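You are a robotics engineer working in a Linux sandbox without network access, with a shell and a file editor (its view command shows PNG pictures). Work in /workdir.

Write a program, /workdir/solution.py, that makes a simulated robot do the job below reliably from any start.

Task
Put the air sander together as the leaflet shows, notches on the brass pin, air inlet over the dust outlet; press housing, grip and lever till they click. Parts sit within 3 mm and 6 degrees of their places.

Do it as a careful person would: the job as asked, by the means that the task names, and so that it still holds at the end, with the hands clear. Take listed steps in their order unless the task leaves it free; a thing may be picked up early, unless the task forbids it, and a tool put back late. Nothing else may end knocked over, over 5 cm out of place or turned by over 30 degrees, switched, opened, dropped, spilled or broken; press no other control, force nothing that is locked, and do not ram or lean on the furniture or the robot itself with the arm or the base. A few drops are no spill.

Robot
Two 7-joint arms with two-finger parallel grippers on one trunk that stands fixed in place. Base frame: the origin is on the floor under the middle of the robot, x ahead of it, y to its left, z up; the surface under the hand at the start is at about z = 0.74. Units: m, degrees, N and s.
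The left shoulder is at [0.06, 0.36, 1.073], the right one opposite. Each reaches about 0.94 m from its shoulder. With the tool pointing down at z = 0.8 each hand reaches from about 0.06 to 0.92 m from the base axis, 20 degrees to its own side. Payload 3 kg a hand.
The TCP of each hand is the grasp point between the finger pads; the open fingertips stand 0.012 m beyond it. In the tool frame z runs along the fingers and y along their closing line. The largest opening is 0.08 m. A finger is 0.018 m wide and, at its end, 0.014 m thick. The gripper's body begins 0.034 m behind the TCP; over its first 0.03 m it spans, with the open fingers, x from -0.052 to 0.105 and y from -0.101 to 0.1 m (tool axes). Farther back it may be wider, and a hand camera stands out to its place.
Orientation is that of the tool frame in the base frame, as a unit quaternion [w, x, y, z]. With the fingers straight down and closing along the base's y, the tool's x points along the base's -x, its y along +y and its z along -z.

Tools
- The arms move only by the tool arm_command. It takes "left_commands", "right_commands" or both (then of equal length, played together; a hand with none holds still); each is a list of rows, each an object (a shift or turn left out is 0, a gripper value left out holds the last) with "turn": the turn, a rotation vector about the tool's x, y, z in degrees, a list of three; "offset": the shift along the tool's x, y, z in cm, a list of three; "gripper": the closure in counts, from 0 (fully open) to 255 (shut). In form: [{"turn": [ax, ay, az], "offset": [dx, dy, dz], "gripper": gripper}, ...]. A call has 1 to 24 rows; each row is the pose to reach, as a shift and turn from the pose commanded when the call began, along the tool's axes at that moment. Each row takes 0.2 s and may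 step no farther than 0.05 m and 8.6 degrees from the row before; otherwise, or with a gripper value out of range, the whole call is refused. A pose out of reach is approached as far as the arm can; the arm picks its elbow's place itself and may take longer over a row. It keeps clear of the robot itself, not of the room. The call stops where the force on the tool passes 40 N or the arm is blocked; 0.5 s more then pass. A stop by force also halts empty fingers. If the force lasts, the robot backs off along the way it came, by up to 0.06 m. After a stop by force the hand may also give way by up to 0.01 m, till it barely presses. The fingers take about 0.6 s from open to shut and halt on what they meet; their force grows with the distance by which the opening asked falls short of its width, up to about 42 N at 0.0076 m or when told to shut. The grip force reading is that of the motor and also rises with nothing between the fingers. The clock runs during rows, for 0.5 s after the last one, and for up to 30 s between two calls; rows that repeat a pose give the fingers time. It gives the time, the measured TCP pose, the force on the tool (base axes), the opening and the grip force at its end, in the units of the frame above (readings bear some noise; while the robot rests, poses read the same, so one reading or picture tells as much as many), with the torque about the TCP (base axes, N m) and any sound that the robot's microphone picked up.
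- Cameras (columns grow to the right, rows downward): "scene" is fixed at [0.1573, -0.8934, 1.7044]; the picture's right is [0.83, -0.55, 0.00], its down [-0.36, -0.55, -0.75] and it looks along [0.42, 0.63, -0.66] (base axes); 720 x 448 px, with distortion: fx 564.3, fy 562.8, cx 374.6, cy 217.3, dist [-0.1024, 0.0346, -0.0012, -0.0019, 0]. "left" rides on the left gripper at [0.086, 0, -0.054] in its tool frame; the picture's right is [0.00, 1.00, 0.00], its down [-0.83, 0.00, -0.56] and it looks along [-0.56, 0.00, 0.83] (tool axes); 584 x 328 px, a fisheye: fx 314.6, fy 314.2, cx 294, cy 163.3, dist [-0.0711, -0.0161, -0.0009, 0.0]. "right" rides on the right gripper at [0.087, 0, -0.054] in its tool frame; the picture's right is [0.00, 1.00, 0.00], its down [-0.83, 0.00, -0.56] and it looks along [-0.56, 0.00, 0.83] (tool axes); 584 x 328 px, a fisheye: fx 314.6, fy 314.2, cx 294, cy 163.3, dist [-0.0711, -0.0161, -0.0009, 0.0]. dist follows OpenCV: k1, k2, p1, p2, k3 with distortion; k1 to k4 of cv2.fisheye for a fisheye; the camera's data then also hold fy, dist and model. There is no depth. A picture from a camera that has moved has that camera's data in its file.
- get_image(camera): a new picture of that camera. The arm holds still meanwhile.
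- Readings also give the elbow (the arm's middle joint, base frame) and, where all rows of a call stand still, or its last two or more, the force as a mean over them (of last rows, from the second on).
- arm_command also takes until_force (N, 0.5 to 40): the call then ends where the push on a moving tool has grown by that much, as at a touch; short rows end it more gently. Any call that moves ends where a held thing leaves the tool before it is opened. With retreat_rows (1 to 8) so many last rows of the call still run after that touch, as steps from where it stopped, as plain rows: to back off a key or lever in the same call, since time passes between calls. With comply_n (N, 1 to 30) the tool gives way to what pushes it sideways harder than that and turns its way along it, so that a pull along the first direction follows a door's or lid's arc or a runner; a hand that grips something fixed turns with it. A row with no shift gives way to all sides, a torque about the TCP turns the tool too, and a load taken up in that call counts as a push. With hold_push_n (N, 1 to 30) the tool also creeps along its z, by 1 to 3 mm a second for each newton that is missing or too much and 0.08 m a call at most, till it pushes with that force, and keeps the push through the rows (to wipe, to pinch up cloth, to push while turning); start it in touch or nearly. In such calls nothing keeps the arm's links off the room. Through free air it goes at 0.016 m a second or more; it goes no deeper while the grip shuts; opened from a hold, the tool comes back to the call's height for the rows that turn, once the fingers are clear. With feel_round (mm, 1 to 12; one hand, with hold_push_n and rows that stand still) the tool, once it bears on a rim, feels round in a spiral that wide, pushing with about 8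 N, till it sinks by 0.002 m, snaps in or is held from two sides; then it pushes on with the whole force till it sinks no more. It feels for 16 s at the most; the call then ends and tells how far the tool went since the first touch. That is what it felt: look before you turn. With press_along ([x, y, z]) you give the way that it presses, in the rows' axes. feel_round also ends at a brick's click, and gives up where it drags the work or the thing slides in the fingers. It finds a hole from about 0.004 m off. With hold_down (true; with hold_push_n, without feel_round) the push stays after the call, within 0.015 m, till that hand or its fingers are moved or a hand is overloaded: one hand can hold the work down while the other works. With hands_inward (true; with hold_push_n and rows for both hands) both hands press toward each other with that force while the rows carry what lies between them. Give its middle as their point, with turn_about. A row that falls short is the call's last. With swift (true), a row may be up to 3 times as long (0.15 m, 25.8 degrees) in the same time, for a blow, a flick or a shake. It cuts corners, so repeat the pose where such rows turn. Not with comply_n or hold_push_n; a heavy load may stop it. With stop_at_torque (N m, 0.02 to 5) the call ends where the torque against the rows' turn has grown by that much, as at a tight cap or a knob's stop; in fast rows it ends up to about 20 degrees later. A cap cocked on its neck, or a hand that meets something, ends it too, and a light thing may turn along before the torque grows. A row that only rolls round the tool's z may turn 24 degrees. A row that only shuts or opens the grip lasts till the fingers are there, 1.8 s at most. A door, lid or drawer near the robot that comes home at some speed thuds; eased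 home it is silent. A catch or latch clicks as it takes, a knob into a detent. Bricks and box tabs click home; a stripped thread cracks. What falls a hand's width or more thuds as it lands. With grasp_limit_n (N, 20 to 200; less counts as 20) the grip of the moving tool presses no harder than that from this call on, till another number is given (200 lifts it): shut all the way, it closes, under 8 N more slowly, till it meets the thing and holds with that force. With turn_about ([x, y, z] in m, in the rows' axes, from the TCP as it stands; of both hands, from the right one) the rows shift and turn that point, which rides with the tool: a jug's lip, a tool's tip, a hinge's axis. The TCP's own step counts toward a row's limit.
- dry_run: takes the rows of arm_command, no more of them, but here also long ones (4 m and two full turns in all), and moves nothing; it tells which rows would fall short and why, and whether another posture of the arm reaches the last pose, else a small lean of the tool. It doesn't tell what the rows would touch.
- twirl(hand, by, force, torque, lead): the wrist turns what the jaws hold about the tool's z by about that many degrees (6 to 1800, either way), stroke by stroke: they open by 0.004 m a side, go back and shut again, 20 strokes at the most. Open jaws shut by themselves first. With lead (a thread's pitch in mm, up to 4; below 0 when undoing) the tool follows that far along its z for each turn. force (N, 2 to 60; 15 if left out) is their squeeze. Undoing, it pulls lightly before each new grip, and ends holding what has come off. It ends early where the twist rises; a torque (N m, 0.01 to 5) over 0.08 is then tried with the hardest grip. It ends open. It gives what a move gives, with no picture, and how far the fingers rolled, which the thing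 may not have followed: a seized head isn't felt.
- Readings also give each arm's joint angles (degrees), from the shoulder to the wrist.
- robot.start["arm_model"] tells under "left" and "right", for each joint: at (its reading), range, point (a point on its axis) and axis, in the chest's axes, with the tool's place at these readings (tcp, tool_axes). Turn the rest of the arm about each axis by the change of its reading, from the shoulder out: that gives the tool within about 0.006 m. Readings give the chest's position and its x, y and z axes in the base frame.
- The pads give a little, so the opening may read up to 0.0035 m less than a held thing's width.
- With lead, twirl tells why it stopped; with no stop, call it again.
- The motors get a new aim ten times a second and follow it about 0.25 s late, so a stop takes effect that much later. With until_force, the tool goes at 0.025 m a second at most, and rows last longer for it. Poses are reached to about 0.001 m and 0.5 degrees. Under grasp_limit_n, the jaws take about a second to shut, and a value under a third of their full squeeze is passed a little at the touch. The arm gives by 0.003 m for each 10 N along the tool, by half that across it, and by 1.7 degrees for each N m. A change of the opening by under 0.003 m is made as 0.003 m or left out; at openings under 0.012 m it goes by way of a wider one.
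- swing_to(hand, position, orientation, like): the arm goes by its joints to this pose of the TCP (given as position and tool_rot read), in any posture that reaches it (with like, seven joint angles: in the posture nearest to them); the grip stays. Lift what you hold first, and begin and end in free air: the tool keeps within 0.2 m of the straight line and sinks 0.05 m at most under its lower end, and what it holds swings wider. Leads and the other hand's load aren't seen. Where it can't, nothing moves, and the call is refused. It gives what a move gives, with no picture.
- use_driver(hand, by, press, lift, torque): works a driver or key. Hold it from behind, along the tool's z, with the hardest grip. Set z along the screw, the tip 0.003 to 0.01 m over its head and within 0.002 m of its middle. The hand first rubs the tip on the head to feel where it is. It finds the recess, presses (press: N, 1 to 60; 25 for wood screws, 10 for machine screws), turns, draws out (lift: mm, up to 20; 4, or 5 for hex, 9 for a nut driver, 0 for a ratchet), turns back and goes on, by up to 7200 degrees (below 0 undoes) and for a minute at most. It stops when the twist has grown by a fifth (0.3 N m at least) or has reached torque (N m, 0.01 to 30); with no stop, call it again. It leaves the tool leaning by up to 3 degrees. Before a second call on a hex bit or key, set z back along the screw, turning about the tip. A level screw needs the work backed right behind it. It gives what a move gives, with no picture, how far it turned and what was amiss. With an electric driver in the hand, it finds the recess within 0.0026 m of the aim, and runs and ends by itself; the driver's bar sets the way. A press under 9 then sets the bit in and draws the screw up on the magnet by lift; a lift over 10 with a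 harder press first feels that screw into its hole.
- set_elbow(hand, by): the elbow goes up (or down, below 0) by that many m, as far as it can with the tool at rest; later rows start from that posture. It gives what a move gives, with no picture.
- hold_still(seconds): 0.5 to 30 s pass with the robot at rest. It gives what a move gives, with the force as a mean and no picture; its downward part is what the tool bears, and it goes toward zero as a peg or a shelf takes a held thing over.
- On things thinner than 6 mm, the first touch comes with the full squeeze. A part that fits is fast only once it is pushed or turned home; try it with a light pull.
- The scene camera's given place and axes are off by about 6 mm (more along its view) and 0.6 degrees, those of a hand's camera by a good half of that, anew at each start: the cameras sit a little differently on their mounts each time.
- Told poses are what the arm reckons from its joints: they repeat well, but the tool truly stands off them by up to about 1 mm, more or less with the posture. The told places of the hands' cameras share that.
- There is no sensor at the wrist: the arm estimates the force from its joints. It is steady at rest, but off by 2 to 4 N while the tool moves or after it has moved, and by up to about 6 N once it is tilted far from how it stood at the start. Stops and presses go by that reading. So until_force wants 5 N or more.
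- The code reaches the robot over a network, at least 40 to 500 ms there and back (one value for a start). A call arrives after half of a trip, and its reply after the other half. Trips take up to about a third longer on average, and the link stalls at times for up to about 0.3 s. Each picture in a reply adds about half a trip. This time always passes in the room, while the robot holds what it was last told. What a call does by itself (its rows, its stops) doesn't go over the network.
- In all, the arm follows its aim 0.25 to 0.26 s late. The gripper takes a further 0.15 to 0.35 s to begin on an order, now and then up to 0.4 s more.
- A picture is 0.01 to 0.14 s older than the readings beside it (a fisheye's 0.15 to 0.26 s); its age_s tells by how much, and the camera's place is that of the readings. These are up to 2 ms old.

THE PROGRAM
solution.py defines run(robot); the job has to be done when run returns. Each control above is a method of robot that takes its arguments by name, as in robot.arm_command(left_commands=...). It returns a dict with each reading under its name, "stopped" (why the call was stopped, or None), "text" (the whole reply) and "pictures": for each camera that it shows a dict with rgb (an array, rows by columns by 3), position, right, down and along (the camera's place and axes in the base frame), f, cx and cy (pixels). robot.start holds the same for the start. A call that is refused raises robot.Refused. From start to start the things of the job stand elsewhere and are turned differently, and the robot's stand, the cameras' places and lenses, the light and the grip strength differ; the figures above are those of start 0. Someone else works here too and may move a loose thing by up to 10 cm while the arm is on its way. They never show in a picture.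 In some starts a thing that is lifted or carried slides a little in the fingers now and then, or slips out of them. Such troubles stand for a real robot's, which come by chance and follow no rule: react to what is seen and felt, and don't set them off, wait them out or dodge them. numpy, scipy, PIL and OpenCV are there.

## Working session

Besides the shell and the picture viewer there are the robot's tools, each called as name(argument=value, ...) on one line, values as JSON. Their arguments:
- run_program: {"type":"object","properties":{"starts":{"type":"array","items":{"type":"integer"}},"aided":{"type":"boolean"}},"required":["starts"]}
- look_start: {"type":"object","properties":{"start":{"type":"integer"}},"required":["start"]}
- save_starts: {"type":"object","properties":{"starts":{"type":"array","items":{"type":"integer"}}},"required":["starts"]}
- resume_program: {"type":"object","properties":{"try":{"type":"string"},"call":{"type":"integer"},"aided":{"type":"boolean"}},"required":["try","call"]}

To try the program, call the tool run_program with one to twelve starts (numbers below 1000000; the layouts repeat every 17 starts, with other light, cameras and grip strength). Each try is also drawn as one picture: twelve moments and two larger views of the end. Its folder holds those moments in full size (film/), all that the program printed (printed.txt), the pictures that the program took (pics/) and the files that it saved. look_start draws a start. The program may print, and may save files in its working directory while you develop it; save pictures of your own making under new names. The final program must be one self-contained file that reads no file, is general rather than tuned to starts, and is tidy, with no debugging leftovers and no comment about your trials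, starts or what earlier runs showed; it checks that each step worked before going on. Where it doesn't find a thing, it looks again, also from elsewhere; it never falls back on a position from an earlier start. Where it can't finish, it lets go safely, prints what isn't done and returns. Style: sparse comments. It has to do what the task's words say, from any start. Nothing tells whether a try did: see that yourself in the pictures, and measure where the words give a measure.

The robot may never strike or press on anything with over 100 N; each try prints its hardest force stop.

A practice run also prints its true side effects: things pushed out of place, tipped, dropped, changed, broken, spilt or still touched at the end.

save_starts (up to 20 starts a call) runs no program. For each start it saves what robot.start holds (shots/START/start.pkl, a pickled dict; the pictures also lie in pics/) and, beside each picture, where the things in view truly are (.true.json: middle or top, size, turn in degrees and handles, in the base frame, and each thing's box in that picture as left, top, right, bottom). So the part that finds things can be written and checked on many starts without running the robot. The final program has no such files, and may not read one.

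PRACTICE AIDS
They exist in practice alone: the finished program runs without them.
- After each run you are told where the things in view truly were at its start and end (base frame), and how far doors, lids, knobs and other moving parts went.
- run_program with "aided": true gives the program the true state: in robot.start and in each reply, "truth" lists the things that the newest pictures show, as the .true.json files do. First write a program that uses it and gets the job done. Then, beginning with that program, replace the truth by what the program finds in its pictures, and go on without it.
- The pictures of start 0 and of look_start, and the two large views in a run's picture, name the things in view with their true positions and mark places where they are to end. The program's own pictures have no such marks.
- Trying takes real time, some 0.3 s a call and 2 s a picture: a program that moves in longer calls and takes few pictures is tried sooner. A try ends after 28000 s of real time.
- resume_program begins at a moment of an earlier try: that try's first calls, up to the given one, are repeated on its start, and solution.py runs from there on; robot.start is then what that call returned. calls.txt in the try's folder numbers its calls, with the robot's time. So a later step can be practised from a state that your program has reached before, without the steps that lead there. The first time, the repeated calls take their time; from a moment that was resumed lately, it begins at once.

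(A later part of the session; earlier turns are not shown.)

```bash
cd /workdir/dev; cat m5_arm.py m6_plan.py
```

```text
# ---------------------------------------------------------------- the arms

SHOULDERS = {'left': np.array([0.06, 0.36, 1.073]), 'right': np.array([0.06, -0.36, 1.073])}
RESTS = {'left': shift(0.35, 0.5, 1.05), 'right': shift(0.35, -0.5, 1.05)}
LONGEST_REACH = 0.712
WIDEST_TWIST = 150.0


def wrist_from_shoulder(side, pose):
    return place_of(pose) + 0.207 * pose[:3, 2] - SHOULDERS[side]


def stretch(side, pose):
    wrist = wrist_from_shoulder(side, pose)
    along = wrist @ pose[:3, 2]
    return math.hypot(along, np.linalg.norm(wrist - along * pose[:3, 2]) - 0.088)


def easy_yaw(side, pose):
    """The heading at which the last joint is in the middle of its range."""
    wrist = wrist_from_shoulder(side, pose)
    return math.degrees(math.atan2(wrist[1], wrist[0])) + (45 if side == 'right' else -45)


def twist(side, pose):
    return wrap(heading(pose) - easy_yaw(side, pose))


def reaches(side, pose):
    return stretch(side, pose) <= LONGEST_REACH and abs(twist(side, pose)) <= WIDEST_TWIST


def elbow_up(side, pose):
    """Joint angles near this pose with the elbow above the line from shoulder to wrist."""
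    upper, fore = 0.3266, 0.3928
    wrist = wrist_from_shoulder(side, pose)
    azimuth = math.atan2(wrist[1], wrist[0])
    outward = -math.asin(pose[:2, 2] @ unit(wrist[:2]))
    out = math.hypot(*wrist[:2]) - 0.088 * math.cos(outward)
    up = wrist[2] - 0.088 * math.sin(outward)
    bend = math.acos(np.clip((out ** 2 + up ** 2 - upper ** 2 - fore ** 2) / (2 * upper * fore), -1, 1))
    rise = math.atan2(out, up) - math.atan2(fore * math.sin(bend), upper + fore * math.cos(bend))
    shoulder, elbow = math.degrees(rise) - 14.6, math.degrees(bend) + 26.8
    mirror = 1 if side == 'right' else -1
    return [mirror * math.degrees(azimuth), shoulder, 0.0, elbow, 0.0,
            180 - shoulder - elbow - math.degrees(outward), -mirror * twist(side, pose) - 45]


def raised(pose, mm):
    return shift(z=mm * MM) @ pose


class Arm:
    def __init__(self, robot, side):
        self.robot = robot
        self.side = side
        self.mounting = np.zeros(6)
        self.height_error = 0.0
        self.read(robot.start)
        self.aim = self.pose
        self.clicked = False
        self.load = None

    def read(self, reply):
        w, x, y, z = reply[self.side + '_tool_rot']
        position = np.array(reply[self.side + '_position']) - self.height_error * UP
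        self.pose = frame(Rotation.from_quat([x, y, z, w]).as_matrix(), position) @ DOWN
        self.opening = reply[self.side + '_opening']

    def set_height_error(self, error):
        self.height_error += error
        self.pose, self.aim = raised(self.pose, -error / MM), raised(self.aim, -error / MM)

    def send(self, poses, opening=None, **options):
        """Runs one call through these hand poses; tells whether it ran to its end."""
        rows = []
        for pose in poses:
            step = DOWN @ inverse(self.aim) @ pose @ DOWN
            rows.append({'offset': (100 * place_of(step)).tolist(),
                         'turn': Rotation.from_matrix(step[:3, :3]).as_rotvec(degrees=True).tolist()})
            if opening is not None:
                rows[-1]['gripper'] = int(round(255 * (1 - np.clip(opening / 80, 0, 1))))
        reply = self.robot.arm_command(**{self.side + '_commands': rows}, **options)
        self.read(reply)
        self.clicked |= bool(re.search(r'heard:.*(snap|click)', reply['text']))
        self.aim = self.pose if reply['stopped'] else poses[-1]
        return not reply['stopped']

    def line(self, target, step):
        """Poses from the present aim to the target; the wrist turns the way its range allows."""
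        ends = (self.aim, target)
        yaws = [easy_yaw(self.side, pose) + twist(self.side, pose) for pose in ends]
        tilts = [Rotation.from_matrix((pose @ turn(-yaw))[:3, :3]).as_rotvec() for pose, yaw in zip(ends, yaws)]
        way = place_of(target) - place_of(self.aim)
        swing = math.hypot(yaws[1] - yaws[0], math.degrees(np.linalg.norm(tilts[1] - tilts[0])))
        count = max(1, math.ceil(np.linalg.norm(way) / (step * MM) - 1e-6), math.ceil(swing / 8))
        return [nudge([*(place_of(self.aim) + u * way), *(tilts[0] + u * (tilts[1] - tilts[0]))])
                @ turn(yaws[0] + u * (yaws[1] - yaws[0])) for u in np.arange(1, count + 1) / count]

    def glide(self, target, step=40.0, opening=None, **options):
        poses = self.line(target, step) + [target]
        return all(self.send(poses[k:k + 24], opening, **options) for k in range(0, len(poses), 24))

    def move(self, target, step=40.0, opening=None):
        """A move through free air."""
        for _ in range(2):
            if not self.glide(target, step, opening):
                raise Trouble(f'the {self.side} arm was stopped on its way')
            if np.linalg.norm(place_of(self.pose) - place_of(target)) < 1.5 * MM and angle_between(self.pose, target) < 1:
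                return
            self.aim = self.pose
        if np.linalg.norm(place_of(self.pose) - place_of(target)) > 4 * MM:
            raise Trouble(f'the {self.side} arm fell short')

    def swing(self, target):
        """Goes to the target in short joint moves, which keep the elbow up."""
        poses = self.line(target, 10)
        hops = math.ceil(np.linalg.norm(place_of(target) - place_of(self.aim)) / 0.16 + 1e-6)
        for hop in range(1, hops + 1):
            pose = poses[max(0, round(hop * len(poses) / hops) - 1)]
            x, y, z, w = Rotation.from_matrix((pose @ DOWN)[:3, :3]).as_quat().tolist()
            reply = self.robot.swing_to(hand=self.side, position=(place_of(pose) + self.height_error * UP).tolist(),
                                        orientation=[w, x, y, z], like=[float(angle) for angle in elbow_up(self.side, pose)])
            self.read(reply)
            self.aim = self.pose if reply['stopped'] else pose
            if reply['stopped']:
                raise Trouble(f'the {self.side} arm was stopped on its way')

    def home_in(self, target, tolerance=(0.25, 0.25), tries=10):
        """Comes down onto the target until the joints' friction leaves the hand close enough to it."""
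        offset = np.zeros(3)
        for attempt in range(tries):
            aim = shift(*offset) @ target
            steps = ((1.5, 6), (0, 6), (0, 4), (0, 2), (0, 0), (0, 0))
            if not self.send([aim @ shift(side * MM, side * MM, up * MM) for side, up in steps]):
                raise Trouble(f'the {self.side} arm was stopped on its way')
            miss = place_of(self.pose) - place_of(target)
            slack = 1 + max(0, attempt - 4) * 0.25
            if np.all(np.abs(miss @ target[:3, :2]) < slack * np.array(tolerance) * MM):
                break
            offset -= miss * (0.9 if attempt == 0 else 0.5)

    def lower(self, target, step=1.5, force=7.0):
        """Goes along the fingers to the target's depth, or till it touches; gives the mm left."""
        axis = self.aim[:3, 2]
        self.glide(shift(*axis * (axis @ place_of(target - self.aim))) @ self.aim, step, until_force=force)
        return float(axis @ place_of(self.pose - target)) / MM

    def set_opening(self, mm, **options):
        self.send([self.aim] * 2, mm, **options)

    def look(self):
        picture = self.robot.get_image(camera=self.side)['pictures'][self.side]
        return View(picture, place_of(self.pose), self.opening, self.mounting)

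# ---------------------------------------------------------------- choosing grips

CRUISE = TABLE + 0.2

# Height of the TCP on the part, opening on the way in, opening asked, opening read when held (mm).
Hold = namedtuple('Hold', 'height wide tight width')
HOLDS = {
    'plate': Hold(15.5, 68, 0, 46.8), 'rotor': Hold(24, 54, 0, 32.9), 'cylinder': Hold(24, 68, 0, 47.4),
    'vane': Hold(31, 30, 0, 2.1), 'bearing': Hold(14.5, 44, 0, 22.4), 'housing': Hold(48, 80, 0, 57.2),
    'grip': Hold(15, 80, 54, 54.5), 'lever': Hold(24.5, 44, 0, 20.5),
}

# Where a part goes in the base's frame, and how far above that it first engages and is let go (mm).
Step = namedtuple('Step', 'name kind seat entry release')
STEPS = [
    Step('lower end plate', 'plate', shift(z=40 * MM), 57, 10.5),
    Step('rotor', 'rotor', shift(z=50 * MM), 47, -1),
    Step('cylinder', 'cylinder', shift(-0.2 * MM, 0, 50 * MM), 35.5, -1),
    *(Step(f'vane {k + 1}', 'vane', turn(yaw) @ shift(12.4 * MM, 0, 50 * MM), 25.5, 17.5 if abs(yaw) > 100 else 9.5)
      for k, yaw in enumerate(SLOT_YAWS)),
    Step('upper end plate', 'plate', shift(z=76 * MM), 21, -1),
    Step('bearing', 'bearing', shift(z=86 * MM), 11, -1),
    Step('housing', 'housing', shift(z=40 * MM), 46, -1),
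    Step('palm grip', 'grip', shift(z=93 * MM), 12, -1),
    Step('lever', 'lever', shift(49.3 * MM, 0, 100.5 * MM), 7.5, -1),
]
CLICKING = ('housing', 'grip', 'lever')

# pick: the hand in the frame of the lying part; held: the part in the hand's frame; twirl: its turn on its seat.
Grip = namedtuple('Grip', 'arm pick held twirl')


def clearance(pose, opening, points):
    """The gap in mm between these points and the hand with all that is above it."""
    x, y, z = carry(inverse(pose), points).T / MM
    near = (np.abs(x) < 200) & (np.abs(y) < 200)
    if not near.any():
        return 60.0
    x, y, z = x[near], np.abs(y[near]), z[near]
    boxes = ((-10, 10, opening / 2 + 16, -12), (-12, 12, opening / 2 + 34, 12), (-105, 52, 101, 34), (-120, 65, 105, 64))
    gaps = np.array([[np.maximum(back - x, x - front), y - side, bottom - z] for back, front, side, bottom in boxes])
    return float(min(60, (np.linalg.norm(np.maximum(gaps, 0), axis=1) + np.minimum(gaps.max(1), 0)).min()))


def lowest_corner(pose):
    return carry(pose, block((-105, 52), (-101, 101), (34,)))[:, 2].min()


def strain(side, pose):
    """A cost that is zero for easy poses and infinite out of reach."""
    if not reaches(side, pose) or pose[1, 3] * (1 if side == 'right' else -1) > 0.22:
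        return math.inf
    return (twist(side, pose) / 100) ** 4 + (max(0, stretch(side, pose) - 0.62) / 0.06) ** 2


def crowding(gap):
    return math.inf if gap < 2 else (max(0, 25 - gap) / 8) ** 2


def grips_to_fit(step):
    """Ways to take a part so that it can go straight to its seat, as (cost, pick, held, twirl)."""
    kind, up = step.kind, shift(z=HOLDS[step.kind].height * MM)
    if kind == 'vane':
        # The fingers sit outward of the vane's middle to clear the shaft. A leaning hand tips the vane in its pocket.
        pivot = shift(z=4.5 * MM)
        for flip, lean_by, facing in itertools.product((0, 180), (0, 4, -4, 8, -8, 11, -11, 14, -14), (0, 180)):
            hand = shift(3 * MM if facing == 0 else -3 * MM) @ up
            yield (abs(lean_by) / 4 + (facing == 0), turn(flip) @ pivot @ turn(0, 0, lean_by) @ inverse(pivot) @ hand,
                   inverse(hand), facing)
        return
    if kind == 'lever':
        hands = [(yaw == 0, shift(-4 * MM) @ up @ turn(yaw)) for yaw in (0, 180)]
    else:
        widest = {'plate': 60, 'cylinder': 60, 'housing': 40}.get(kind, 90)
        hands = [((abs(wrap(yaw, 180)) / 40) ** 2 * (widest < 90), up @ turn(yaw))
                 for yaw in range(0, 360, 10) if abs(wrap(yaw, 180)) <= widest]
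    twirls = {'rotor': SLOT_YAWS, 'bearing': range(0, 360, 45), 'grip': range(0, 360, 45)}.get(kind, (0,))
    for (cost, hand), twirl in itertools.product(hands, twirls):
        if kind != 'rotor' or abs(wrap(twirl + heading(hand), 180)) < 45:
            yield cost, hand, inverse(hand), twirl


def grips_to_shift(kind):
    """Ways to take a part only to put it down elsewhere; the hand may lean."""
    height = HOLDS[kind].height
    yaws = {'lever': (0, 180), 'housing': (0, 20, -20, 40, -40, 180, 160, -160, 140, -140)}.get(kind, range(0, 360, 10))
    for yaw, pitch, back in itertools.product(yaws, (0, 10, -10, 20, -20, 30, -30), (4, 24) if kind == 'lever' else (0,)):
        low = max(height, 2.5 + 12 * math.cos(math.radians(pitch)) + 9 * abs(math.sin(math.radians(pitch))))
        hand = shift(-back * MM, 0, low * MM) @ turn(yaw, pitch)
        yield abs(pitch) / 5, hand, inverse(hand), 0
```

```bash
cd /workdir/dev; cat m7_job.py m8_run.py
```

```text
# ---------------------------------------------------------------- the job

class Thing:
    def __init__(self, kind, pose):
        self.kind = kind
        self.pose = pose


class Job:
    def __init__(self, robot):
        self.robot = robot
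        self.arms = [Arm(robot, side) for side in HANDS]
        self.loose = []
        self.base = None
        self.stack = []
        self.furniture = np.zeros((0, 3))
        self.spots = np.zeros((0, 2))

    # ------------------------------------------------------------ getting about

    def stack_solids(self, base=None):
        base = self.base if base is None else base
        return [solid for kind, seat in self.stack for solid in solids_of(kind, base @ seat)]

    def obstacles(self, without=(), sander=True):
        solids = [solid for thing in self.loose if thing not in without for solid in solids_of(thing.kind, thing.pose)]
        if sander and self.base is not None:
            solids += solids_of('base', self.base) + self.stack_solids()
        return np.vstack([self.furniture, *solids])

    def park(self, arm):
        if apart(arm.aim, RESTS[arm.side]) > 10 * MM:
            self.cross(arm, RESTS[arm.side])

    def cross(self, arm, target):
        """Lifts the hand to cruising height and takes it over to the target, round the leaflet."""
        if arm.aim[2, 3] < CRUISE - MM:
            if arm.aim[2, 3] < TABLE + 0.08:
                arm.move(arm.aim @ shift(z=40 * MM))
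            arm.move(raised(arm.aim, (CRUISE - arm.aim[2, 3]) / MM))
        target = raised(target, max(0.0, CRUISE - target[2, 3]) / MM)
        if min(clearance(pose, 80, self.furniture) for pose in arm.line(target, 30)) < 20:
            nearest = min(arm.aim[0, 3], target[0, 3], 0.72) - 0.1
            for end in (arm.aim, target):
                arm.swing(shift(nearest - end[0, 3]) @ end)
        arm.swing(target)

    def travel(self, arm, target, opening=None):
        for other in self.arms:
            if other is not arm:
                self.park(other)
        if apart(arm.aim, target) > 12 * MM or angle_between(arm.aim, target) > 12:
            self.cross(arm, target)
        arm.move(target, opening=opening)

    def viewpoints(self, point, height, arms=None):
        """Hand poses that show a point from about this height, as (cost, arm, pose), the best first."""
        points, options = self.obstacles(), []
        for arm, yaw, back in itertools.product(arms or self.arms, range(0, 360, 30), (0, 50, 100)):
            ahead = 0.68 * (height + 54) - 86 + back
            pose = shift(*point[:3]) @ turn(yaw) @ shift(-ahead * MM, 0, height * MM)
            cost = strain(arm.side, pose)
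            if cost < math.inf:
                cost += crowding(clearance(pose, 80, points) - 10) + back / 25 + abs(wrap(yaw)) / 90
                options.append((cost + 2 * (apart(arm.aim, RESTS[arm.side]) < 10 * MM), arm, pose))
        return sorted((option for option in options if option[0] < math.inf), key=lambda option: option[0])

    # ------------------------------------------------------------ looking

    def survey(self, extra=0.0):
        """Looks over the whole bench and notes where everything is."""
        views = []
        for arm, spots in zip(self.arms[::-1], (((0.62, -0.28), (0.38, -0.25)),
                                                ((0.38, 0.28), (0.38, 0.0), (0.62, 0.0), (0.62, 0.3)))):
            for x, y in spots:
                self.travel(arm, shift(x + 0.04 * np.sin(extra), y + 0.06 * np.sin(2 * extra), TABLE + 0.3), 80)
                views.append(arm.look())
        hidden = self.stack_solids()
        found = merge([sighting for view in views for sighting in detect(view)])
        bases = [pose for kind, pose, _ in found if kind == 'base']
        if bases and (self.base is None or apart(bases[0], self.base) > 10 * MM):
            self.base = bases[0]
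        self.loose = []
        for kind, pose, trust in found:
            room = COUNTS[kind] - sum(thing.kind == kind for thing in self.loose) - sum(k == kind for k, _ in self.stack)
            if kind != 'base' and room > 0 and trust > 0.25 and not self.on_sander(pose):
                self.loose.append(Thing(kind, pose))
        return views

    def on_sander(self, pose):
        return self.base is not None and apart(pose, self.base) < 60 * MM

    def map_bench(self, views):
        solids = [solid for thing in self.loose for solid in solids_of(thing.kind, thing.pose)]
        self.furniture, self.spots = furniture(views, solids + solids_of('base', self.base) + self.stack_solids())

    def update(self, view, hidden=()):
        """Brings the places of the loose things up to date with a view."""
        for kind, pose, trust in merge(detect(view, hidden=hidden)):
            if kind == 'base':
                if apart(pose, self.base) > 8 * MM and trust > 0.3:
                    self.base = pose
                continue
            if trust < 0.3 or self.on_sander(pose):
                continue
            known = sorted((thing for thing in self.loose if thing.kind == kind), key=lambda thing: apart(thing.pose, pose))
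            if known and apart(known[0].pose, pose) < 8 * MM:
                continue
            gone = [thing for thing in known if apart(thing.pose, pose) < 0.15 and self.vacated(view, thing, hidden)]
            if gone:
                gone[0].pose = pose
            elif len(known) + sum(k == kind for k, _ in self.stack) < COUNTS[kind]:
                self.loose.append(Thing(kind, pose))
            elif COUNTS[kind] == 1 and known and trust > 0.6:
                known[0].pose = pose

    def vacated(self, view, thing, hidden=()):
        pixels = view.project(carry(thing.pose, ring(1, HEIGHTS[thing.kind])))
        return in_mask(view.unhidden(hidden, view.clear), pixels).all() and settle(thing.kind, thing.pose, view)[1] < 0.45

    def calibrate(self, arm):
        """Finds how the camera sits on the hand, and the bench's height, from views all round the base."""
        views, poses = [], []
        middle = shift(*place_of(self.base)) @ turn(easy_yaw(arm.side, raised(self.base, 130)))
        for yaw, ahead, up, pitch in ((0, 0, 210, 0), (-120, 0, 135, 0), (-60, 0, 135, 0), (-40, -40, 150, -25),
                                      (0, 0, 135, 0), (40, 30, 150, 20), (60, -40, 150, -25), (120, 0, 135, 0)):
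            pose = middle @ turn(yaw) @ shift(ahead * MM, 0, up * MM) @ turn(0, pitch)
            if reaches(arm.side, pose) and clearance(pose, 80, self.obstacles()) > 15:
                self.travel(arm, pose) if not views else arm.swing(pose)
                arm.move(pose)
                views.append(arm.look())
                guess = sweep(views[-1], bare_base_edges, self.base, 12, step=2)
                found, share = fit(bare_base_edges, guess, views[-1:], (5, 5, 5, 1, 1, 0))
                if share < 0.5:
                    raise Trouble('the base is not where it was')
                poses.append(found)
        if len(views) < 4:
            raise Trouble('there is no room to look at the base')
        yaws = range(0, 360, 3)
        yaw = yaws[np.argmax([sum(contrast(view, pointer_edges, pose @ turn(yaw))[0] for view, pose in zip(views, poses))
                              for yaw in yaws])]
        base, share = calibrate_camera(views, [pose @ turn(yaw) for pose in poses], self.base @ turn(yaw))
        if share < 0.7:
            arm.mounting[:] = 0
            raise Trouble('the views of the base do not agree')
        arm.set_height_error(base[2, 3] - TABLE)
        self.base = on_table('base', base[:2, 3], heading(base))

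    def locate_base(self, view, hidden=()):
        """Refines the base's pose from a view; tells whether it is where it was thought to be."""
        pose, share = fit(base_edges, self.base, [view], (3, 3, 0, 0, 0, 1), (6, 3, 2), [*hidden, *self.stack_solids()])
        if share > 0.7:
            self.base = pose
        return share > 0.7

    def find_base(self, arm):
        """Looks for the base from above and from several sides, after it has moved."""
        carried = solids_of(*arm.load) if arm.load else []
        tried = []
        for _ in range(6):
            options = [pose for _, _, pose in self.viewpoints(place_of(self.base), 240, [arm])
                       if all(angle_between(pose, old) > 50 or apart(pose, old) > 0.06 for old in tried)]
            if not options:
                break
            tried.append(options[0])
            self.travel(arm, options[0])
            view = arm.look()
            hidden = [carry(view.hand, solid) for solid in carried]
            found = merge(detect(view, ('base',), hidden))
            if found:
                self.base = found[0][1]
                if self.locate_base(view, hidden) and contrast(view, outlet_edges, self.base, hidden=hidden)[0] > 0.6:
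                    return
        raise Trouble('the base cannot be found')

    def inspect(self, kind, thing=None):
        """Finds a part of this kind and looks closely till its turn is certain."""
        for attempt in range(7):
            if thing not in self.loose:
                if not any(other.kind == kind for other in self.loose):
                    self.survey(attempt + 1)
                choices = [other for other in self.loose if other.kind == kind]
                if not choices:
                    continue
                thing, tried = min(choices, key=lambda other: other.pose[0, 3] - 0.2 * other.pose[1, 3]), []
            elif attempt == 0:
                tried = []
            options = [(arm, pose) for _, arm, pose in self.viewpoints(place_of(thing.pose), 110 + HEIGHTS[kind])
                       if all(angle_between(pose, old) > 50 for old in tried)]
            if not options or len(tried) > 2:
                self.loose.remove(thing)
                continue
            arm, pose = options[0]
            tried.append(pose)
            self.travel(arm, pose, 80)
            view = arm.look()
            self.update(view)
            pose, share = settle(kind, thing.pose, view, 6, kind != 'vane')
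            if share > 0.7:
                thing.pose = pose
                if kind not in ('plate', 'cylinder') or find_notch(view, pose, HEIGHTS[kind])[1] > 0.15:
                    return thing
            elif self.vacated(view, thing):
                self.scan_round(thing)
        raise Trouble(f'no {kind} can be found')

    def scan_round(self, thing):
        """Looks from higher up for a thing that has left its place."""
        place = place_of(thing.pose)
        self.loose.remove(thing)
        for _, arm, pose in self.viewpoints(place, 290)[:1]:
            self.travel(arm, pose, 80)
            self.update(arm.look())

    # ------------------------------------------------------------ planning

    def best_grip(self, thing, ways, seat=None, without=()):
        hold = HOLDS[thing.kind]
        points = self.obstacles((thing, *without))
        points = points[np.linalg.norm(points[:, :2] - thing.pose[:2, 3], axis=1) < 0.22]
        if thing.kind == 'vane':
            points = points[(points[:, 2] > TABLE + 35 * MM) | (np.linalg.norm(points[:, :2] - thing.pose[:2, 3], axis=1) > 0.06)]
        gaps, best = {}, (math.inf, None)
        for (cost, pick, held, twirl), arm in itertools.product(ways, self.arms):
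            hand = thing.pose @ pick
            cost += strain(arm.side, hand) + 1.5 * (apart(arm.aim, RESTS[arm.side]) < 10 * MM)
            if seat is not None:
                placing = self.base @ seat @ turn(twirl) @ inverse(held)
                cost += strain(arm.side, placing)
            if cost < best[0]:
                if pick.tobytes() not in gaps:
                    gaps[pick.tobytes()] = clearance(hand, hold.wide, points) if lowest_corner(hand) > TABLE + 15 * MM else 0
                cost += crowding(gaps[pick.tobytes()])
            if cost < best[0] and seat is not None:
                cost += crowding(clearance(placing, hold.wide, self.furniture))
            if cost < best[0]:
                best = (cost, Grip(arm, pick, held, twirl))
        return best[1]

    def make_way(self, thing, step):
        """Moves the part, or what is in its way, to where the hand has room."""
        shifting = list(grips_to_shift(thing.kind)) if thing.kind != 'vane' else []
        grip = self.best_grip(thing, shifting)
        if grip is None:
            others = sorted((other for other in self.loose if other is not thing and other.kind != 'vane'),
                            key=lambda other: apart(other.pose, thing.pose) - HEIGHTS[other.kind] * MM)
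            blockers = [other for other in others[:3] if self.best_grip(thing, shifting, without=(other,))
                        or self.best_grip(thing, grips_to_fit(step), step.seat, (other,))]
            if not blockers:
                raise Trouble(f'the {step.name} cannot be reached')
            thing = self.inspect(blockers[0].kind, blockers[0])
            grip = self.best_grip(thing, grips_to_shift(thing.kind))
            if grip is None:
                raise Trouble(f'the {thing.kind} cannot be moved out of the way')
        self.pick(thing, grip)
        self.put_aside(grip.arm)

    # ------------------------------------------------------------ handling

    def pick(self, thing, grip):
        arm, hold = grip.arm, HOLDS[thing.kind]
        self.travel(arm, thing.pose @ grip.pick @ shift(z=55 * MM), hold.wide)
        view = arm.look()
        pose, share = settle(thing.kind, thing.pose, view, 3)
        if share < 0.6 or apart(pose, thing.pose) > 5 * MM:
            raise Trouble(f'the {thing.kind} has moved')
        thing.pose = pose
        hand = pose @ grip.pick
        arm.move(hand @ shift(z=26 * MM))
        arm.home_in(hand @ shift(z=20 * MM), (0.4, 0.4))
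        if arm.lower(hand, 2.5) > 1.5:
            raise Trouble(f'the hand met something on its way to the {thing.kind}')
        held = inverse(arm.pose) @ hand @ grip.held
        held[1, 3] = grip.held[1, 3]
        arm.set_opening(hold.tight)
        if abs(arm.opening / MM - hold.width) > (1.0 if thing.kind == 'vane' else 3.0):
            arm.set_opening(hold.wide)
            raise Trouble(f'the fingers missed the {thing.kind}')
        self.loose.remove(thing)
        view = arm.look()
        pose, share = fit(EDGES[thing.kind], view.hand @ held, [view], (1.5, 1.5, 0, 0, 0, 0 if thing.kind == 'vane' else 2), (4, 3, 2))
        if share > 0.6 and thing.kind != 'vane':
            held = inverse(view.hand) @ pose
        arm.load = (thing.kind, held)
        arm.marks = (learn_edges(view, lambda eye: held_edges(thing.kind, eye), held), held)
        arm.move(arm.aim @ shift(z=40 * MM), 8)
        self.check_hold(arm, arm.look())

    def check_hold(self, arm, view):
        kind, held = arm.load
        if arm.opening / MM < HOLDS[kind].width - (1.0 if kind == 'vane' else 4.0):
            raise Trouble(f'the {kind} has slipped out')
        marks, first = arm.marks
        sigma = {'vane': (0.7, 0.2, 1, 0, 1, 0), 'lever': (2, 0.2, 2, 0, 3, 0)}.get(kind, (2, 0.2, 2, 0.3, 2, 3))
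        slide, share = fit(lambda eye: marks, held @ inverse(first), [view], sigma, (10, 6, 4, 3, 2, 2), held=True)
        arm.load = (kind, slide @ first)

    def put_aside(self, arm):
        """Sets what the hand holds down on open mat."""
        kind, held = arm.load
        points, best = self.obstacles(), (math.inf, None)
        tall = points[points[:, 2] > TABLE + 40 * MM]
        for spot in self.spots:
            room = np.linalg.norm(points[:, :2] - spot, axis=1).min() / MM - (70 if kind in ('housing', 'lever') else 30)
            far = min(np.linalg.norm((points if kind == 'housing' else tall)[:, :2] - spot, axis=1).min() / MM, 200)
            if room < 25:
                continue
            for yaw in range(0, 360, 45):
                pose = on_table(kind, spot, yaw)
                hand = pose @ inverse(held)
                cost = (strain(arm.side, hand) + (200 - far) / 15 + max(0, 70 - room) / 15 + apart(hand, arm.aim) / 0.15
                        + 20 * max(0, np.linalg.norm(spot - SHOULDERS[arm.side][:2]) - 0.65) + 30 * max(0, 0.42 - spot[0]))
                if cost < best[0] and clearance(hand, 80, points) > 20:
                    best = (cost, pose)
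        if best[1] is None:
            raise Trouble(f'there is no room to put the {kind} down')
        hand = best[1] @ inverse(held)
        self.travel(arm, raised(hand, 20))
        arm.glide(raised(hand, -2), 1.5, until_force=6)
        self.let_go(arm)
        self.loose.append(Thing(kind, best[1]))

    def let_go(self, arm):
        kind, _ = arm.load
        arm.load = None
        arm.set_opening(14 if kind == 'vane' else HOLDS[kind].width + 14)
        arm.move(arm.aim @ shift(z=55 * MM), 10)

    def aim_point(self, arm, step, twirl):
        """Where the held part has to go, from a view taken just above the sander."""
        for _ in range(3):
            above = raised(self.base @ step.seat @ turn(twirl) @ inverse(arm.load[1]), step.entry + 45)
            if not reaches(arm.side, above):
                raise Trouble('the seat is out of reach')
            self.travel(arm, above)
            view = arm.look()
            self.check_hold(arm, view)
            hidden = solids_of(step.kind, view.hand @ arm.load[1])
            if self.locate_base(view, hidden):
                break
            self.find_base(arm)
        else:
            raise Trouble('the base does not stay put')
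        seat = step.seat
        carrier = {'vane': 'rotor', 'grip': 'housing', 'lever': 'housing'}.get(step.kind)
        if carrier:
            nominal = next(other.seat for other in STEPS if other.kind == carrier)
            seat = self.refit(carrier, view, hidden) @ inverse(nominal) @ seat
        return self.base @ seat @ turn(twirl)

    def refit(self, kind, view, hidden=()):
        """Measures a fitted part anew; gives its pose in the base's frame."""
        index = max(k for k, entry in enumerate(self.stack) if entry[0] == kind)
        if kind == 'rotor':
            hidden = [*hidden, *solids_of('base', self.base)[2:]]
        pose, share = fit(EDGES[kind], self.base @ self.stack[index][1], [view], (1, 1, 0, 0, 0, 3), (4, 3, 2), hidden)
        if share < 0.5:
            raise Trouble(f'the {kind} is not to be seen in its place')
        self.stack[index] = (kind, inverse(self.base) @ pose)
        return self.stack[index][1]

    def insert(self, arm, step, twirl):
        goal = self.aim_point(arm, step, twirl)
        held = arm.load[1]
        tolerance = {'vane': (0.5, 0.12), 'lever': (0.2, 0.2)}.get(step.kind, (0.25, 0.25))
        if step.kind == 'vane':
            offsets = [(0, y) for y in (0, 0.35, -0.35, 0.7, -0.7, 1.05, -1.05)]
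        else:
            offsets = [(0, 0)] + [(r * math.cos(a), r * math.sin(a)) for r in (0.6, 1.2) for a in np.arange(6) * math.pi / 3 + r]
        arm.clicked = False
        arm.move(raised(goal @ inverse(held), step.entry + 9))
        for x, y in offsets:
            hand = goal @ shift(x * MM, y * MM) @ inverse(held)
            arm.home_in(raised(hand, step.entry + 2), tolerance)
            arm.look()
            left = arm.lower(raised(hand, step.release), 1.0 if step.entry < 30 else 1.5, 7 if step.kind == 'vane' else 13) + step.release
            arm.look()
            if step.kind == 'bearing' and left > 1:
                left = arm.lower(raised(hand, -7), 1.0, 22) - 7
            if left < {'housing': 5, 'grip': 10, 'lever': 4.5}.get(step.kind, step.release + 2.5):
                break
            arm.move(raised(arm.aim, step.entry + 4 - left), 4)
        else:
            raise Trouble(f'the {step.name} does not go in')
        self.let_go(arm)

    def press(self, arm, step):
        """Presses a part with the shut fingers till it clicks."""
        top = raised(frame(turn(heading(arm.aim))[:3, :3], place_of(self.base @ step.seat)), HEIGHTS[step.kind] + 12)
        arm.move(raised(top, 25), opening=0)
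        left = arm.lower(raised(top, -4), 1.5, 6) - 4
        if left > 6:
            raise Trouble(f'the {step.name} stands too high')
        for force in (18, 28, 36):
            if arm.clicked and left < 1.5:
                break
            left = arm.lower(raised(top, -14), 1.0, force) - 14
        arm.move(raised(top, 45), 10, 80)
        if not arm.clicked:
            raise Trouble(f'the {step.name} did not click')

    def check_seat(self, arm, step):
        view = arm.look()
        self.stack.append((step.kind, step.seat))
        if not self.locate_base(view):
            self.find_base(arm)
        if step.kind == 'vane':
            return
        hidden = solids_of('base', self.base)[2:] if step.kind not in CLICKING else []
        pose, share = fit(EDGES[step.kind], self.base @ step.seat, [view], (0.5, 0.5, 4, 0, 0, 3), hidden=hidden)

    def assemble(self, step):
        thing = None
        for _ in range(4):
            thing = self.inspect(step.kind, thing)
            grip = self.best_grip(thing, grips_to_fit(step), step.seat)
            if grip:
                break
            self.make_way(thing, step)
        else:
            raise Trouble(f'the {step.name} cannot be reached')
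        self.pick(thing, grip)
        self.insert(grip.arm, step, grip.twirl)
        if step.kind in CLICKING:
            self.press(grip.arm, step)
        self.check_seat(grip.arm, step)

    def prepare(self):
        views = self.survey()
        if self.base is None:
            raise Trouble('the base cannot be found')
        self.map_bench(views)
        for arm in self.arms:
            if not arm.mounting.any():
                self.calibrate(arm)
        self.map_bench(views)

    def recover(self):
        for arm in self.arms:
            arm.aim = arm.pose
            if arm.load and arm.opening / MM < HOLDS[arm.load[0]].width - (1.0 if arm.load[0] == 'vane' else 4.0):
                arm.load = None
                arm.look()
                self.robot.get_image(camera='scene')
                self.survey()
            if arm.load:
                if arm.load[0] == 'vane':
                    raise RuntimeError('vane in hand')
                self.put_aside(arm)

    def persist(self, action, *arguments):
        for attempt in range(4):
            try:
                return action(*arguments)
            except Trouble as trouble:
                print(trouble)
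                self.recover()
        raise Trouble('giving up')

    def work(self):
        self.persist(self.prepare)
        for step in STEPS:
            self.persist(self.assemble, step)
        for arm in self.arms:
            self.park(arm)


def run(robot):
    Job(robot).work()
```

```bash
cd /workdir/dev; cat tail_dev.py dv.py pics.py calls.py moves.py sv.py p1.py h1.py; ls ../runs; df -h /workdir
```

```text
# ================= development wrapper
import pickle, time, os, traceback, sys, functools
np.set_printoptions(suppress=True, linewidth=200, precision=2)
def show(p):
    e=Rotation.from_matrix(p[:3,:3]).as_euler('ZYX',degrees=True)
    return f'[{p[0,3]*1e3:.2f} {p[1,3]*1e3:.2f} {p[2,3]*1e3:.2f} | {e[0]:.1f} {e[1]:.1f} {e[2]:.1f}]'
SPY=[None];JOB=[None];DEPTH=[];TRACE=[]
def note(*a):
    TRACE.append(f'{SPY[0].n:4d} '+' '*len(DEPTH)+' '.join(str(x) for x in a))
def brief(x):
    if isinstance(x,np.ndarray): return show(x) if x.shape==(4,4) else str(x) if x.size<8 else 'arr'
    if isinstance(x,Arm): return x.side
    if isinstance(x,Step): return x.name
    if isinstance(x,Thing): return x.kind+show(x.pose)
    if isinstance(x,Grip): return f'Grip({x.arm.side} {show(x.pick)} {x.twirl})'
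    if isinstance(x,View): return f'view{getattr(x,"n","")}'
    if isinstance(x,float): return f'{x:.2f}'
    if isinstance(x,(tuple,list)): return '('+' '.join(brief(y) for y in x[:4])+')' if len(x)<5 else f'<{len(x)}>'
    if callable(x): return getattr(x,'__name__','f')
    return str(x)[:40]
class Spy:
    def __init__(s,robot):
        s.r=robot;s.start=robot.start;s.Refused=robot.Refused;s.log=[];s.n=0;s.last={k:v for k,v in robot.start.items() if k not in('pictures','truth','arm_model')}
    def __getattr__(s,name):
        f=getattr(s.r,name)
        def g(**k):
            o=f(**k);s.n+=1;tag='/'.join(DEPTH[-2:])
            if name=='get_image':
                arm=[a for a in JOB[0].arms if a.side==k['camera']] if JOB[0] else []
                s.log.append(dict(kind='pic',n=s.n,tag=tag,cam=k['camera'],pic=o['pictures'][k['camera']],truth=o.get('truth'),state=s.last,mounting=arm[0].mounting if arm else np.zeros(6),dz=arm[0].height_error if arm else 0,
                                  base=JOB[0].base,stack=list(JOB[0].stack),load=arm[0].load if arm else None,loose=[(t.kind,t.pose) for t in JOB[0].loose]))
            else:
                s.last={a:b for a,b in o.items() if a not in('pictures','truth')}
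                s.log.append(dict(kind=name,n=s.n,tag=tag,args=k,reply=s.last))
                heard=re.findall(r'heard:[^\n]*',o['text'])
                if o['stopped'] or heard: note('  !',o['stopped'] or '',*heard)
            return o
        return g
    def save(s):
        pickle.dump(s.log,open('log.pkl','wb'));open('trace.txt','w').write('\n'.join(TRACE)+'\n')
def traced(f,name,method,quiet=False):
    @functools.wraps(f)
    def g(*a,**k):
        args=' '.join(brief(x) for x in a[method:])
        if not quiet: note('>',name,args)
        DEPTH.append(name)
        try: r=f(*a,**k)
        except Exception as e:
            DEPTH.pop();note('X',name,repr(e));raise
        DEPTH.pop()
        if r is not None or quiet: note('=',name,args if quiet else '','->',brief(r))
        return r
    return g
for _n,_f in list(vars(Job).items()):
    if callable(_f) and _n not in('__init__','stack_solids','obstacles','park','cross','travel','viewpoints','on_sander','best_grip','persist','spot_for','vacated','pose_of','hidden_by'): setattr(Job,_n,traced(_f,_n,1))
Job.best_grip=traced(Job.best_grip,'best_grip',9,True)
Arm.lower=traced(Arm.lower,'lower',2,True)
_fit=fit
def fit(shape,pose,views,*a,**k):
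    p,s=_fit(shape,pose,views,*a,**k)
    if sys._getframe(1).f_code.co_name not in('settle',) : note('  fit',brief(shape),brief(views[0]),'d',show(inverse(pose)@p),f'{s:.2f}')
    return p,s
def _outer(f,name):
    def g(*a,**k):
        r=f(*a,**k)
        if sys._getframe(1).f_code.co_name not in('settle','detect'): note('  ',name,brief(a[0]),'->',brief(r))
        return r
    return g
settle=_outer(settle,'settle');find_notch=_outer(find_notch,'notch')
_look=Arm.look
def look(self):
    v=_look(self);v.n=SPY[0].n;return v
Arm.look=look
_init=Job.__init__
def init(self,robot):
    _init(self,robot);JOB[0]=self
Job.__init__=init
_run=run
def run(robot):
    SPY[0]=spy=Spy(robot)
    try: _run(spy)
    except Exception: traceback.print_exc(file=sys.stdout)
    print('calls',spy.n,'clock',spy.last['clock'],'troubles',[t.split('Trouble')[-1] for t in TRACE if ' X assemble' in t or ' X prepare' in t]);spy.save()
import pickle,sys,os,json
sys.path.insert(0,'/workdir/dev')
for m in ('m1_geom','m2_view','m3_parts','m4_find','m5_arm','m6_plan','m7_job'):
    if os.path.exists(f'/workdir/dev/{m}.py'): exec(compile(open(f'/workdir/dev/{m}.py').read(),m+'.py','exec'))
from scipy.optimize import least_squares
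np.set_printoptions(suppress=True,linewidth=200,precision=2)
def oldcal(x):
    return np.r_[(DOWN@MOUNT)[:3,:3].T@x[:3],x[3:6]]
def loadv(run,start):
    L=pickle.load(open(f'/workdir/runs/{run}/log.pkl','rb'));V=[]
    cal={h:oldcal(np.load(f'/workdir/dev/cal_005_start{start}_{h}.npy')) for h in HANDS}
    for l in L:
        h=l['cam']
        v=View(l['pic'],l['state'][h+'_position'],l['state'][h+'_opening'],cal[h]);v.tag=l['tag'];v.side=h;v.state=l['state'];V.append(v)
    return V
def overlay(v,items,z=3,size=None,hidden=(),label=None,g=.75):
    pts=[];allp=[]
    mask=v.unhidden(hidden,v.clear)
    for shape,pose in items:
        e,p,n=lay_over(v,shape,pose,mask)
        if len(e):
            f,w=trace(v,e,p,n,2);pts.append((p,f,w,n));allp.append(p)
    c=(np.vstack(allp).min(0)+np.vstack(allp).max(0))/2 if allp else np.array([292,164.])
    W,H=size or (480,400)
    if z is None: z=min(5,min(W/(np.ptp(np.vstack(allp)[:,0])+24),H/(np.ptp(np.vstack(allp)[:,1])+24))) if allp else 1
    M=np.array([[-z,0,W/2+z*c[0]],[0,-z,H/2+z*c[1]]])
    im=255*(v.image.clip(0,255)/255)**g;im=im*np.where(mask,1,.6)[...,None]
    im=cv2.warpAffine(im[...,::-1].astype(np.uint8),M,(W,H),flags=cv2.INTER_CUBIC)
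    for p,f,w,n in pts:
        for a,b,ww,nn in zip(p,f,w,n):
            q=M@np.r_[a,1];ok=ww>.25 and abs((b-a)@nn)<1.2
            cv2.circle(im,(int(q[0]*16),int(q[1]*16)),18,(0,255,255) if ok else (255,0,255),-1,cv2.LINE_AA,4)
    if label: cv2.putText(im,label,(3,13),0,.45,(255,255,255),1)
    return im
def sheet(T,cols=4,out='/workdir/dev/a.png'):
    T=list(T)
    while len(T)%cols: T.append(np.zeros_like(T[0]))
    cv2.imwrite(out,np.vstack([np.hstack(T[i:i+cols]) for i in range(0,len(T),cols)]))
def show(p): 
    e=Rotation.from_matrix(p[:3,:3]).as_euler('ZYX',degrees=True)
    return f'[{p[0,3]*1e3:.2f} {p[1,3]*1e3:.2f} {p[2,3]*1e3:.2f} | {e[0]:.1f} {e[1]:.1f} {e[2]:.1f}]'
def dimfit(make,dims,groups,sig=2.,reaches=(8,5,3,3,2,2,2),psig=(5,5,.3,0,0,5)):
    """make(dims)->shape ; groups: list of (pose, views[,hidden]); joint fit of dims and poses"""
    names=list(dims);d0=np.array([dims[n] for n in names],float);d=d0.copy()
    X=np.zeros((len(groups),6));ps=np.r_[np.array(psig[:3])*MM,np.radians(psig[3:])]
    for reach in reaches:
        sh=make(dict(zip(names,d)));J=[];R=[];Wt=[]
        shs=[make(dict(zip(names,d+.05*np.eye(len(d))[k]))) for k in range(len(d))]
        for gi,g in enumerate(groups):
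            P=g[0]@nudge(X[gi])
            for v in g[1]:
                mask=v.unhidden(g[2],v.clear) if len(g)>2 else v.clear
                e,p,n=lay_over(v,sh,P,mask)
                if not len(e): continue
                f,w=trace(v,e,p,n,reach);r=((p-f)*n).sum(1);j=np.zeros((len(e),len(d)+X.size))
                for k,s2 in enumerate(shs):
                    e2,p2,n2=lay_over(v,s2,P,mask)
                    i=np.linalg.norm(p[:,None]-p2,axis=2).argmin(1)
                    j[:,k]=np.clip(((p2[i]-p)*n2[i]).sum(1)/.05,-8,8)*(np.linalg.norm(p2[i]-p,axis=1)<4)*((n2[i]*n).sum(1)>.95)
                for k in range(6):
                    j[:,len(d)+6*gi+k]=((v.project(carry(g[0]@nudge(X[gi]+1e-5*np.eye(6)[k]),e[:,:3]))-p)*n).sum(1)/1e-5
                J.append(j);R.append(r);Wt.append(w)
        J=np.vstack(J);R=np.concatenate(R);Wt=np.concatenate(Wt)
        pull=np.r_[np.full(len(d),1/sig**2),np.tile(1/np.maximum(ps,1e-9)**2,len(groups))];x=np.r_[d-d0,X.ravel()];dx=np.zeros(len(x))
        for it in range(5):
            w=Wt/(1+((R+J@dx)/max(.5,reach/4))**2)
            dx=-np.linalg.solve(J.T@(J*w[:,None])+np.diag(pull),J.T@(w*R)+pull*x)
        d+=dx[:len(d)];X+=dx[len(d):].reshape(-1,6)
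    print({n:round(float(a),2) for n,a in zip(names,d)},'med',np.median(abs(R)).round(2))
    P=[g[0]@nudge(x) for g,x in zip(groups,X)]
    for p in P: print('  ',show(p))
    return make(dict(zip(names,d))),P
import sys
from dv import *
def logviews(run,cals=None):
    L=pickle.load(open(f'/workdir/runs/{run}/log.pkl','rb'));V={}
    for l in L:
        if l['kind']=='pic' and l['cam']!='scene':
            h=l['cam'];m=l.get('mounting',np.zeros(6)) if cals is None else cals[h]
            v=View(l['pic'],np.array(l['state'][h+'_position'])-l.get('dz',0)*UP,l['state'][h+'_opening'],m);v.tag=l['tag'];v.side=h;v.n=l['n'];v.truth=l.get('truth');v.run=run
            for k in('base','stack','load','loose'): setattr(v,k,l.get(k))
            V[l['n']]=v
    return V
def crop(v,z=2,size=(320,300),centre=None,g=.75):
    c=np.array(centre if centre is not None else (294,185.));W,H=size
    M=np.array([[-z,0,W/2+z*c[0]],[0,-z,H/2+z*c[1]]])
    im=cv2.warpAffine((255*(v.image.clip(0,255)/255)**g)[...,::-1].astype(np.uint8),M,(W,H),flags=cv2.INTER_CUBIC)
    cv2.putText(im,f'{v.run[4:]} {v.n} {v.tag}',(3,13),0,.42,(255,255,0),1);return im
def pick_views(specs):
    out=[]
    for spec in specs:
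        run,sel=spec.split(':');V=logviews(run);sel=sel.split(',')
        out+=[v for n,v in V.items() if any((s.isdigit() and int(s)==n) or (not s.isdigit() and s in v.tag) for s in sel)]
    return out
if __name__=='__main__':
    z=float(sys.argv[1]);cols=int(sys.argv[2]);vs=pick_views(sys.argv[3:])
    W=1600//cols
    sheet([crop(v,z,(W,min(int(W*.95),int(328*z))),(294,164 if W*.95>=328*z else 180)) for v in vs[:24]],cols)
import sys
from dv import *
L=pickle.load(open(f'/workdir/runs/{sys.argv[1]}/log.pkl','rb'));a,b=int(sys.argv[2]),int(sys.argv[3])
for l in L:
    if a<=l['n']<=b:
        if l['kind']=='pic': print(l['n'],'pic',l['cam'],l['tag']);continue
        k=l['args'];h=k.get('hand') or ('left' if 'left_commands' in k else 'right');r=l['reply'];w,x,y,z=r[h+'_tool_rot']
        P=frame(Rotation.from_quat([x,y,z,w]).as_matrix(),r[h+'_position'])@DOWN
        ex=[t for t in r['text'].split('\n') if not t.startswith(('left_','right_','clock','chest')) and 'joints allow' not in t]
        print(l['n'],l['kind'][:5],h[0],r['clock'],show(P),r[h+'_force'],r[h+'_opening'],r[h+'_joint angles'] if len(sys.argv)>4 else '',{x:y for x,y in k.items() if 'commands' not in x and l['kind']!='swing_to'} or '',*ex)
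# lists the jumps of things' true places between pictures
import sys,pickle,numpy as np,glob
for run in sys.argv[1:]:
    L=pickle.load(open(f'{run}/log.pkl','rb'));seen={};out=[]
    for l in L:
        if l['kind']!='pic' or not l.get('truth'): continue
        for t in l['truth']:
            c=np.array(t['centre']);h=l['state'].get(l['cam']+'_position')
            if h is None or np.linalg.norm(c-h)<.06 or (c[2]>.78 and t['name']!='sander base'): continue
            k=seen.setdefault(t['name'],[]);d=[np.linalg.norm(c-x) for x in k]
            if not k or min(d)>.0055 or (t['tilt']>25 and min(d)>.001):
                if k and l['n']>30: out.append(f"{l['n']} {l['tag'].split('/')[-1]} {t['name']} {t['centre']} tilt {t['tilt']} d {min(d)*1e3:.0f}")
                k.append(c)
    print(run.split('/')[-1],'; '.join(out))
import glob
from pics import *
src=open('/workdir/dev/ex6.py').read();exec(src[:src.index('def calibrate')])
def survey_of(s):
    run=glob.glob(f'/workdir/runs/01[12]_start{s}')[0].split('/')[-1]
    V=list(logviews(run).values());L=pickle.load(open(f'/workdir/runs/{run}/log.pkl','rb'))
    T={}
    for t in L[-1]['truth']+[t for v in V for t in v.truth]:
        if not any(k[0]==t['name'] and np.linalg.norm(np.subtract(k[1],t['centre']))<.005 for k in T): T[(t['name'],tuple(t['centre']))]=t
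    return V,list(T.values())
if __name__=='__main__':
    T=[]
    for s in (37,48):
        V,tr=survey_of(s)
        T+=[cv2.resize(v.image.clip(0,255).astype(np.uint8)[::-1,::-1,::-1],None,fx=.9,fy=.9,interpolation=cv2.INTER_AREA) for v in V]
    sheet(T,3)
    for s in range(34,51):
        V,tr=survey_of(s);W=true_poses(tr);lf=[t for t in tr if t['name']=='leaflet']
        line=f'{s} '
        if lf:
            L=shift(*lf[0]['centre'][:2],.74)@turn(lf[0]['yaw']+90);line+=f"{lf[0]['centre'][:2]} {lf[0]['yaw']} "
            def rel(p): q=inverse(L)@p;return f'({-q[0,3]*1e3-96.5:.0f},{q[1,3]*1e3:.0f})'
            for k,v in sorted(W.items()):
                r=''.join(rel(p) for p in v if abs((inverse(L)@p)[1,3])<.32 and -(inverse(L)@p)[0,3]-.0965<.12)
                if r: line+=' '+k[:3]+r
        print(line)
from sv import *
import time
class Fake:
    start=pickle.load(open('/workdir/shots/0/start.pkl','rb'))
for s in range(34,51):
    V,tr=survey_of(s);W=true_poses(tr);J=Job(Fake())
    for a in J.arms: a.aim=RESTS[a.side]
    J.base=W['base'][0];J.loose=[Thing(k,on_table(k,p[:2,3],heading(p))) for k,v in W.items() if k!='base' for p in v];J.map_bench(V);t=time.time()
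    line=f'{s} spots {len(J.spots)}'
    for st in STEPS:
        th=min([x for x in J.loose if x.kind==st.kind],key=lambda o:o.pose[0,3]-.2*o.pose[1,3])
        g=J.best_grip(th,grips_to_fit(st),st.seat)
        if g: line+=f' {st.kind[:2]}{g.arm.side[0].upper()}'+(f'{lean(th.pose@g.pick):.0f}' if st.kind=='vane' else '')
        else:
            g=J.best_grip(th,grips_to_shift(st.kind)) if st.kind!='vane' else None
            if g: line+=f' *{st.kind}:shift{lean(th.pose@g.pick):.0f}*'
            else:
                b=[o.kind for o in J.loose if o is not th and o.kind!='vane' and J.best_grip(th,grips_to_fit(st),st.seat,(o,))];line+=f' *{st.kind}:blocked{b}*'
        if not J.viewpoints(place_of(th.pose),110+HEIGHTS[st.kind]): line+='(noview)'
        J.loose.remove(th);J.stack.append((st.kind,st.seat))
    print(line,f'{time.time()-t:.1f}s')
from pics import *
def in_hand(shape,held): return lambda eye: moved(held,shape(carry(inverse(held),eye)))
def plate_h(eye):
    o=outline([lathe((24,0.7),(24,9.3),(23.3,0))],eye,DARK)
    return np.vstack([plate_edges(eye),o[o[:,2]<1*MM]])
def rotor_h(eye):
    o=outline(SOLIDS['rotor'],eye,CREAM)
    return np.vstack([rotor_edges(eye),o[o[:,2]<20*MM]])
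T=[]
for run,ns,sh in (('013_start1',(108,114),plate_h),('013_start1',(138,145),rotor_h),('013_start3',(357,364),plate_h),('013_start3',(107,112),plate_h)):
    V=logviews(run);held=V[ns[0]].load[1]
    for n in ns:
        v=V[n];s=in_hand(sh,held)
        for sig in ((3,.3,3,.3,5,3),(3,.3,3,.3,0,3),(0,.3,3,.3,5,3)):
            p,share=fit(s,np.eye(4),[v],sig,(10,6,4,3,2,2),held=True);print(run,n,show(p),round(share,2),v.opening)
            if sig[0] and sig[4]: T.append(overlay(v,[(s,v.hand@p)],None,(400,300),label=f'{n}'))
        for t in v.truth:
            if np.linalg.norm(np.array(t['centre'])-place_of(v.hand))<.03: print('   ',{k:x for k,x in t.items() if k not in('box',)},(carry(inverse(v.hand),t['centre'])*1000))
sheet(T,4)
002_start1
003_start0
004_start0
005_start0
005_start3
005_start9
006_start3
007_start20
007_start3
009_start0
010_start0
011_start34
011_start35
011_start36
011_start37
011_start38
011_start39
011_start40
011_start41
011_start42
012_start43
012_start44
012_start45
012_start46
012_start47
012_start48
012_start49
012_start50
013_start0
013_start1
013_start2
013_start3
014_start1
015_start1
015_start10
015_start11
015_start12
015_start13
015_start2
015_start3
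015_start4
015_start6
015_start7
015_start8
015_start9
Filesystem      Size  Used Avail Use% Mounted on
/dev/vda        252G  3.6G   78G   5% /
```

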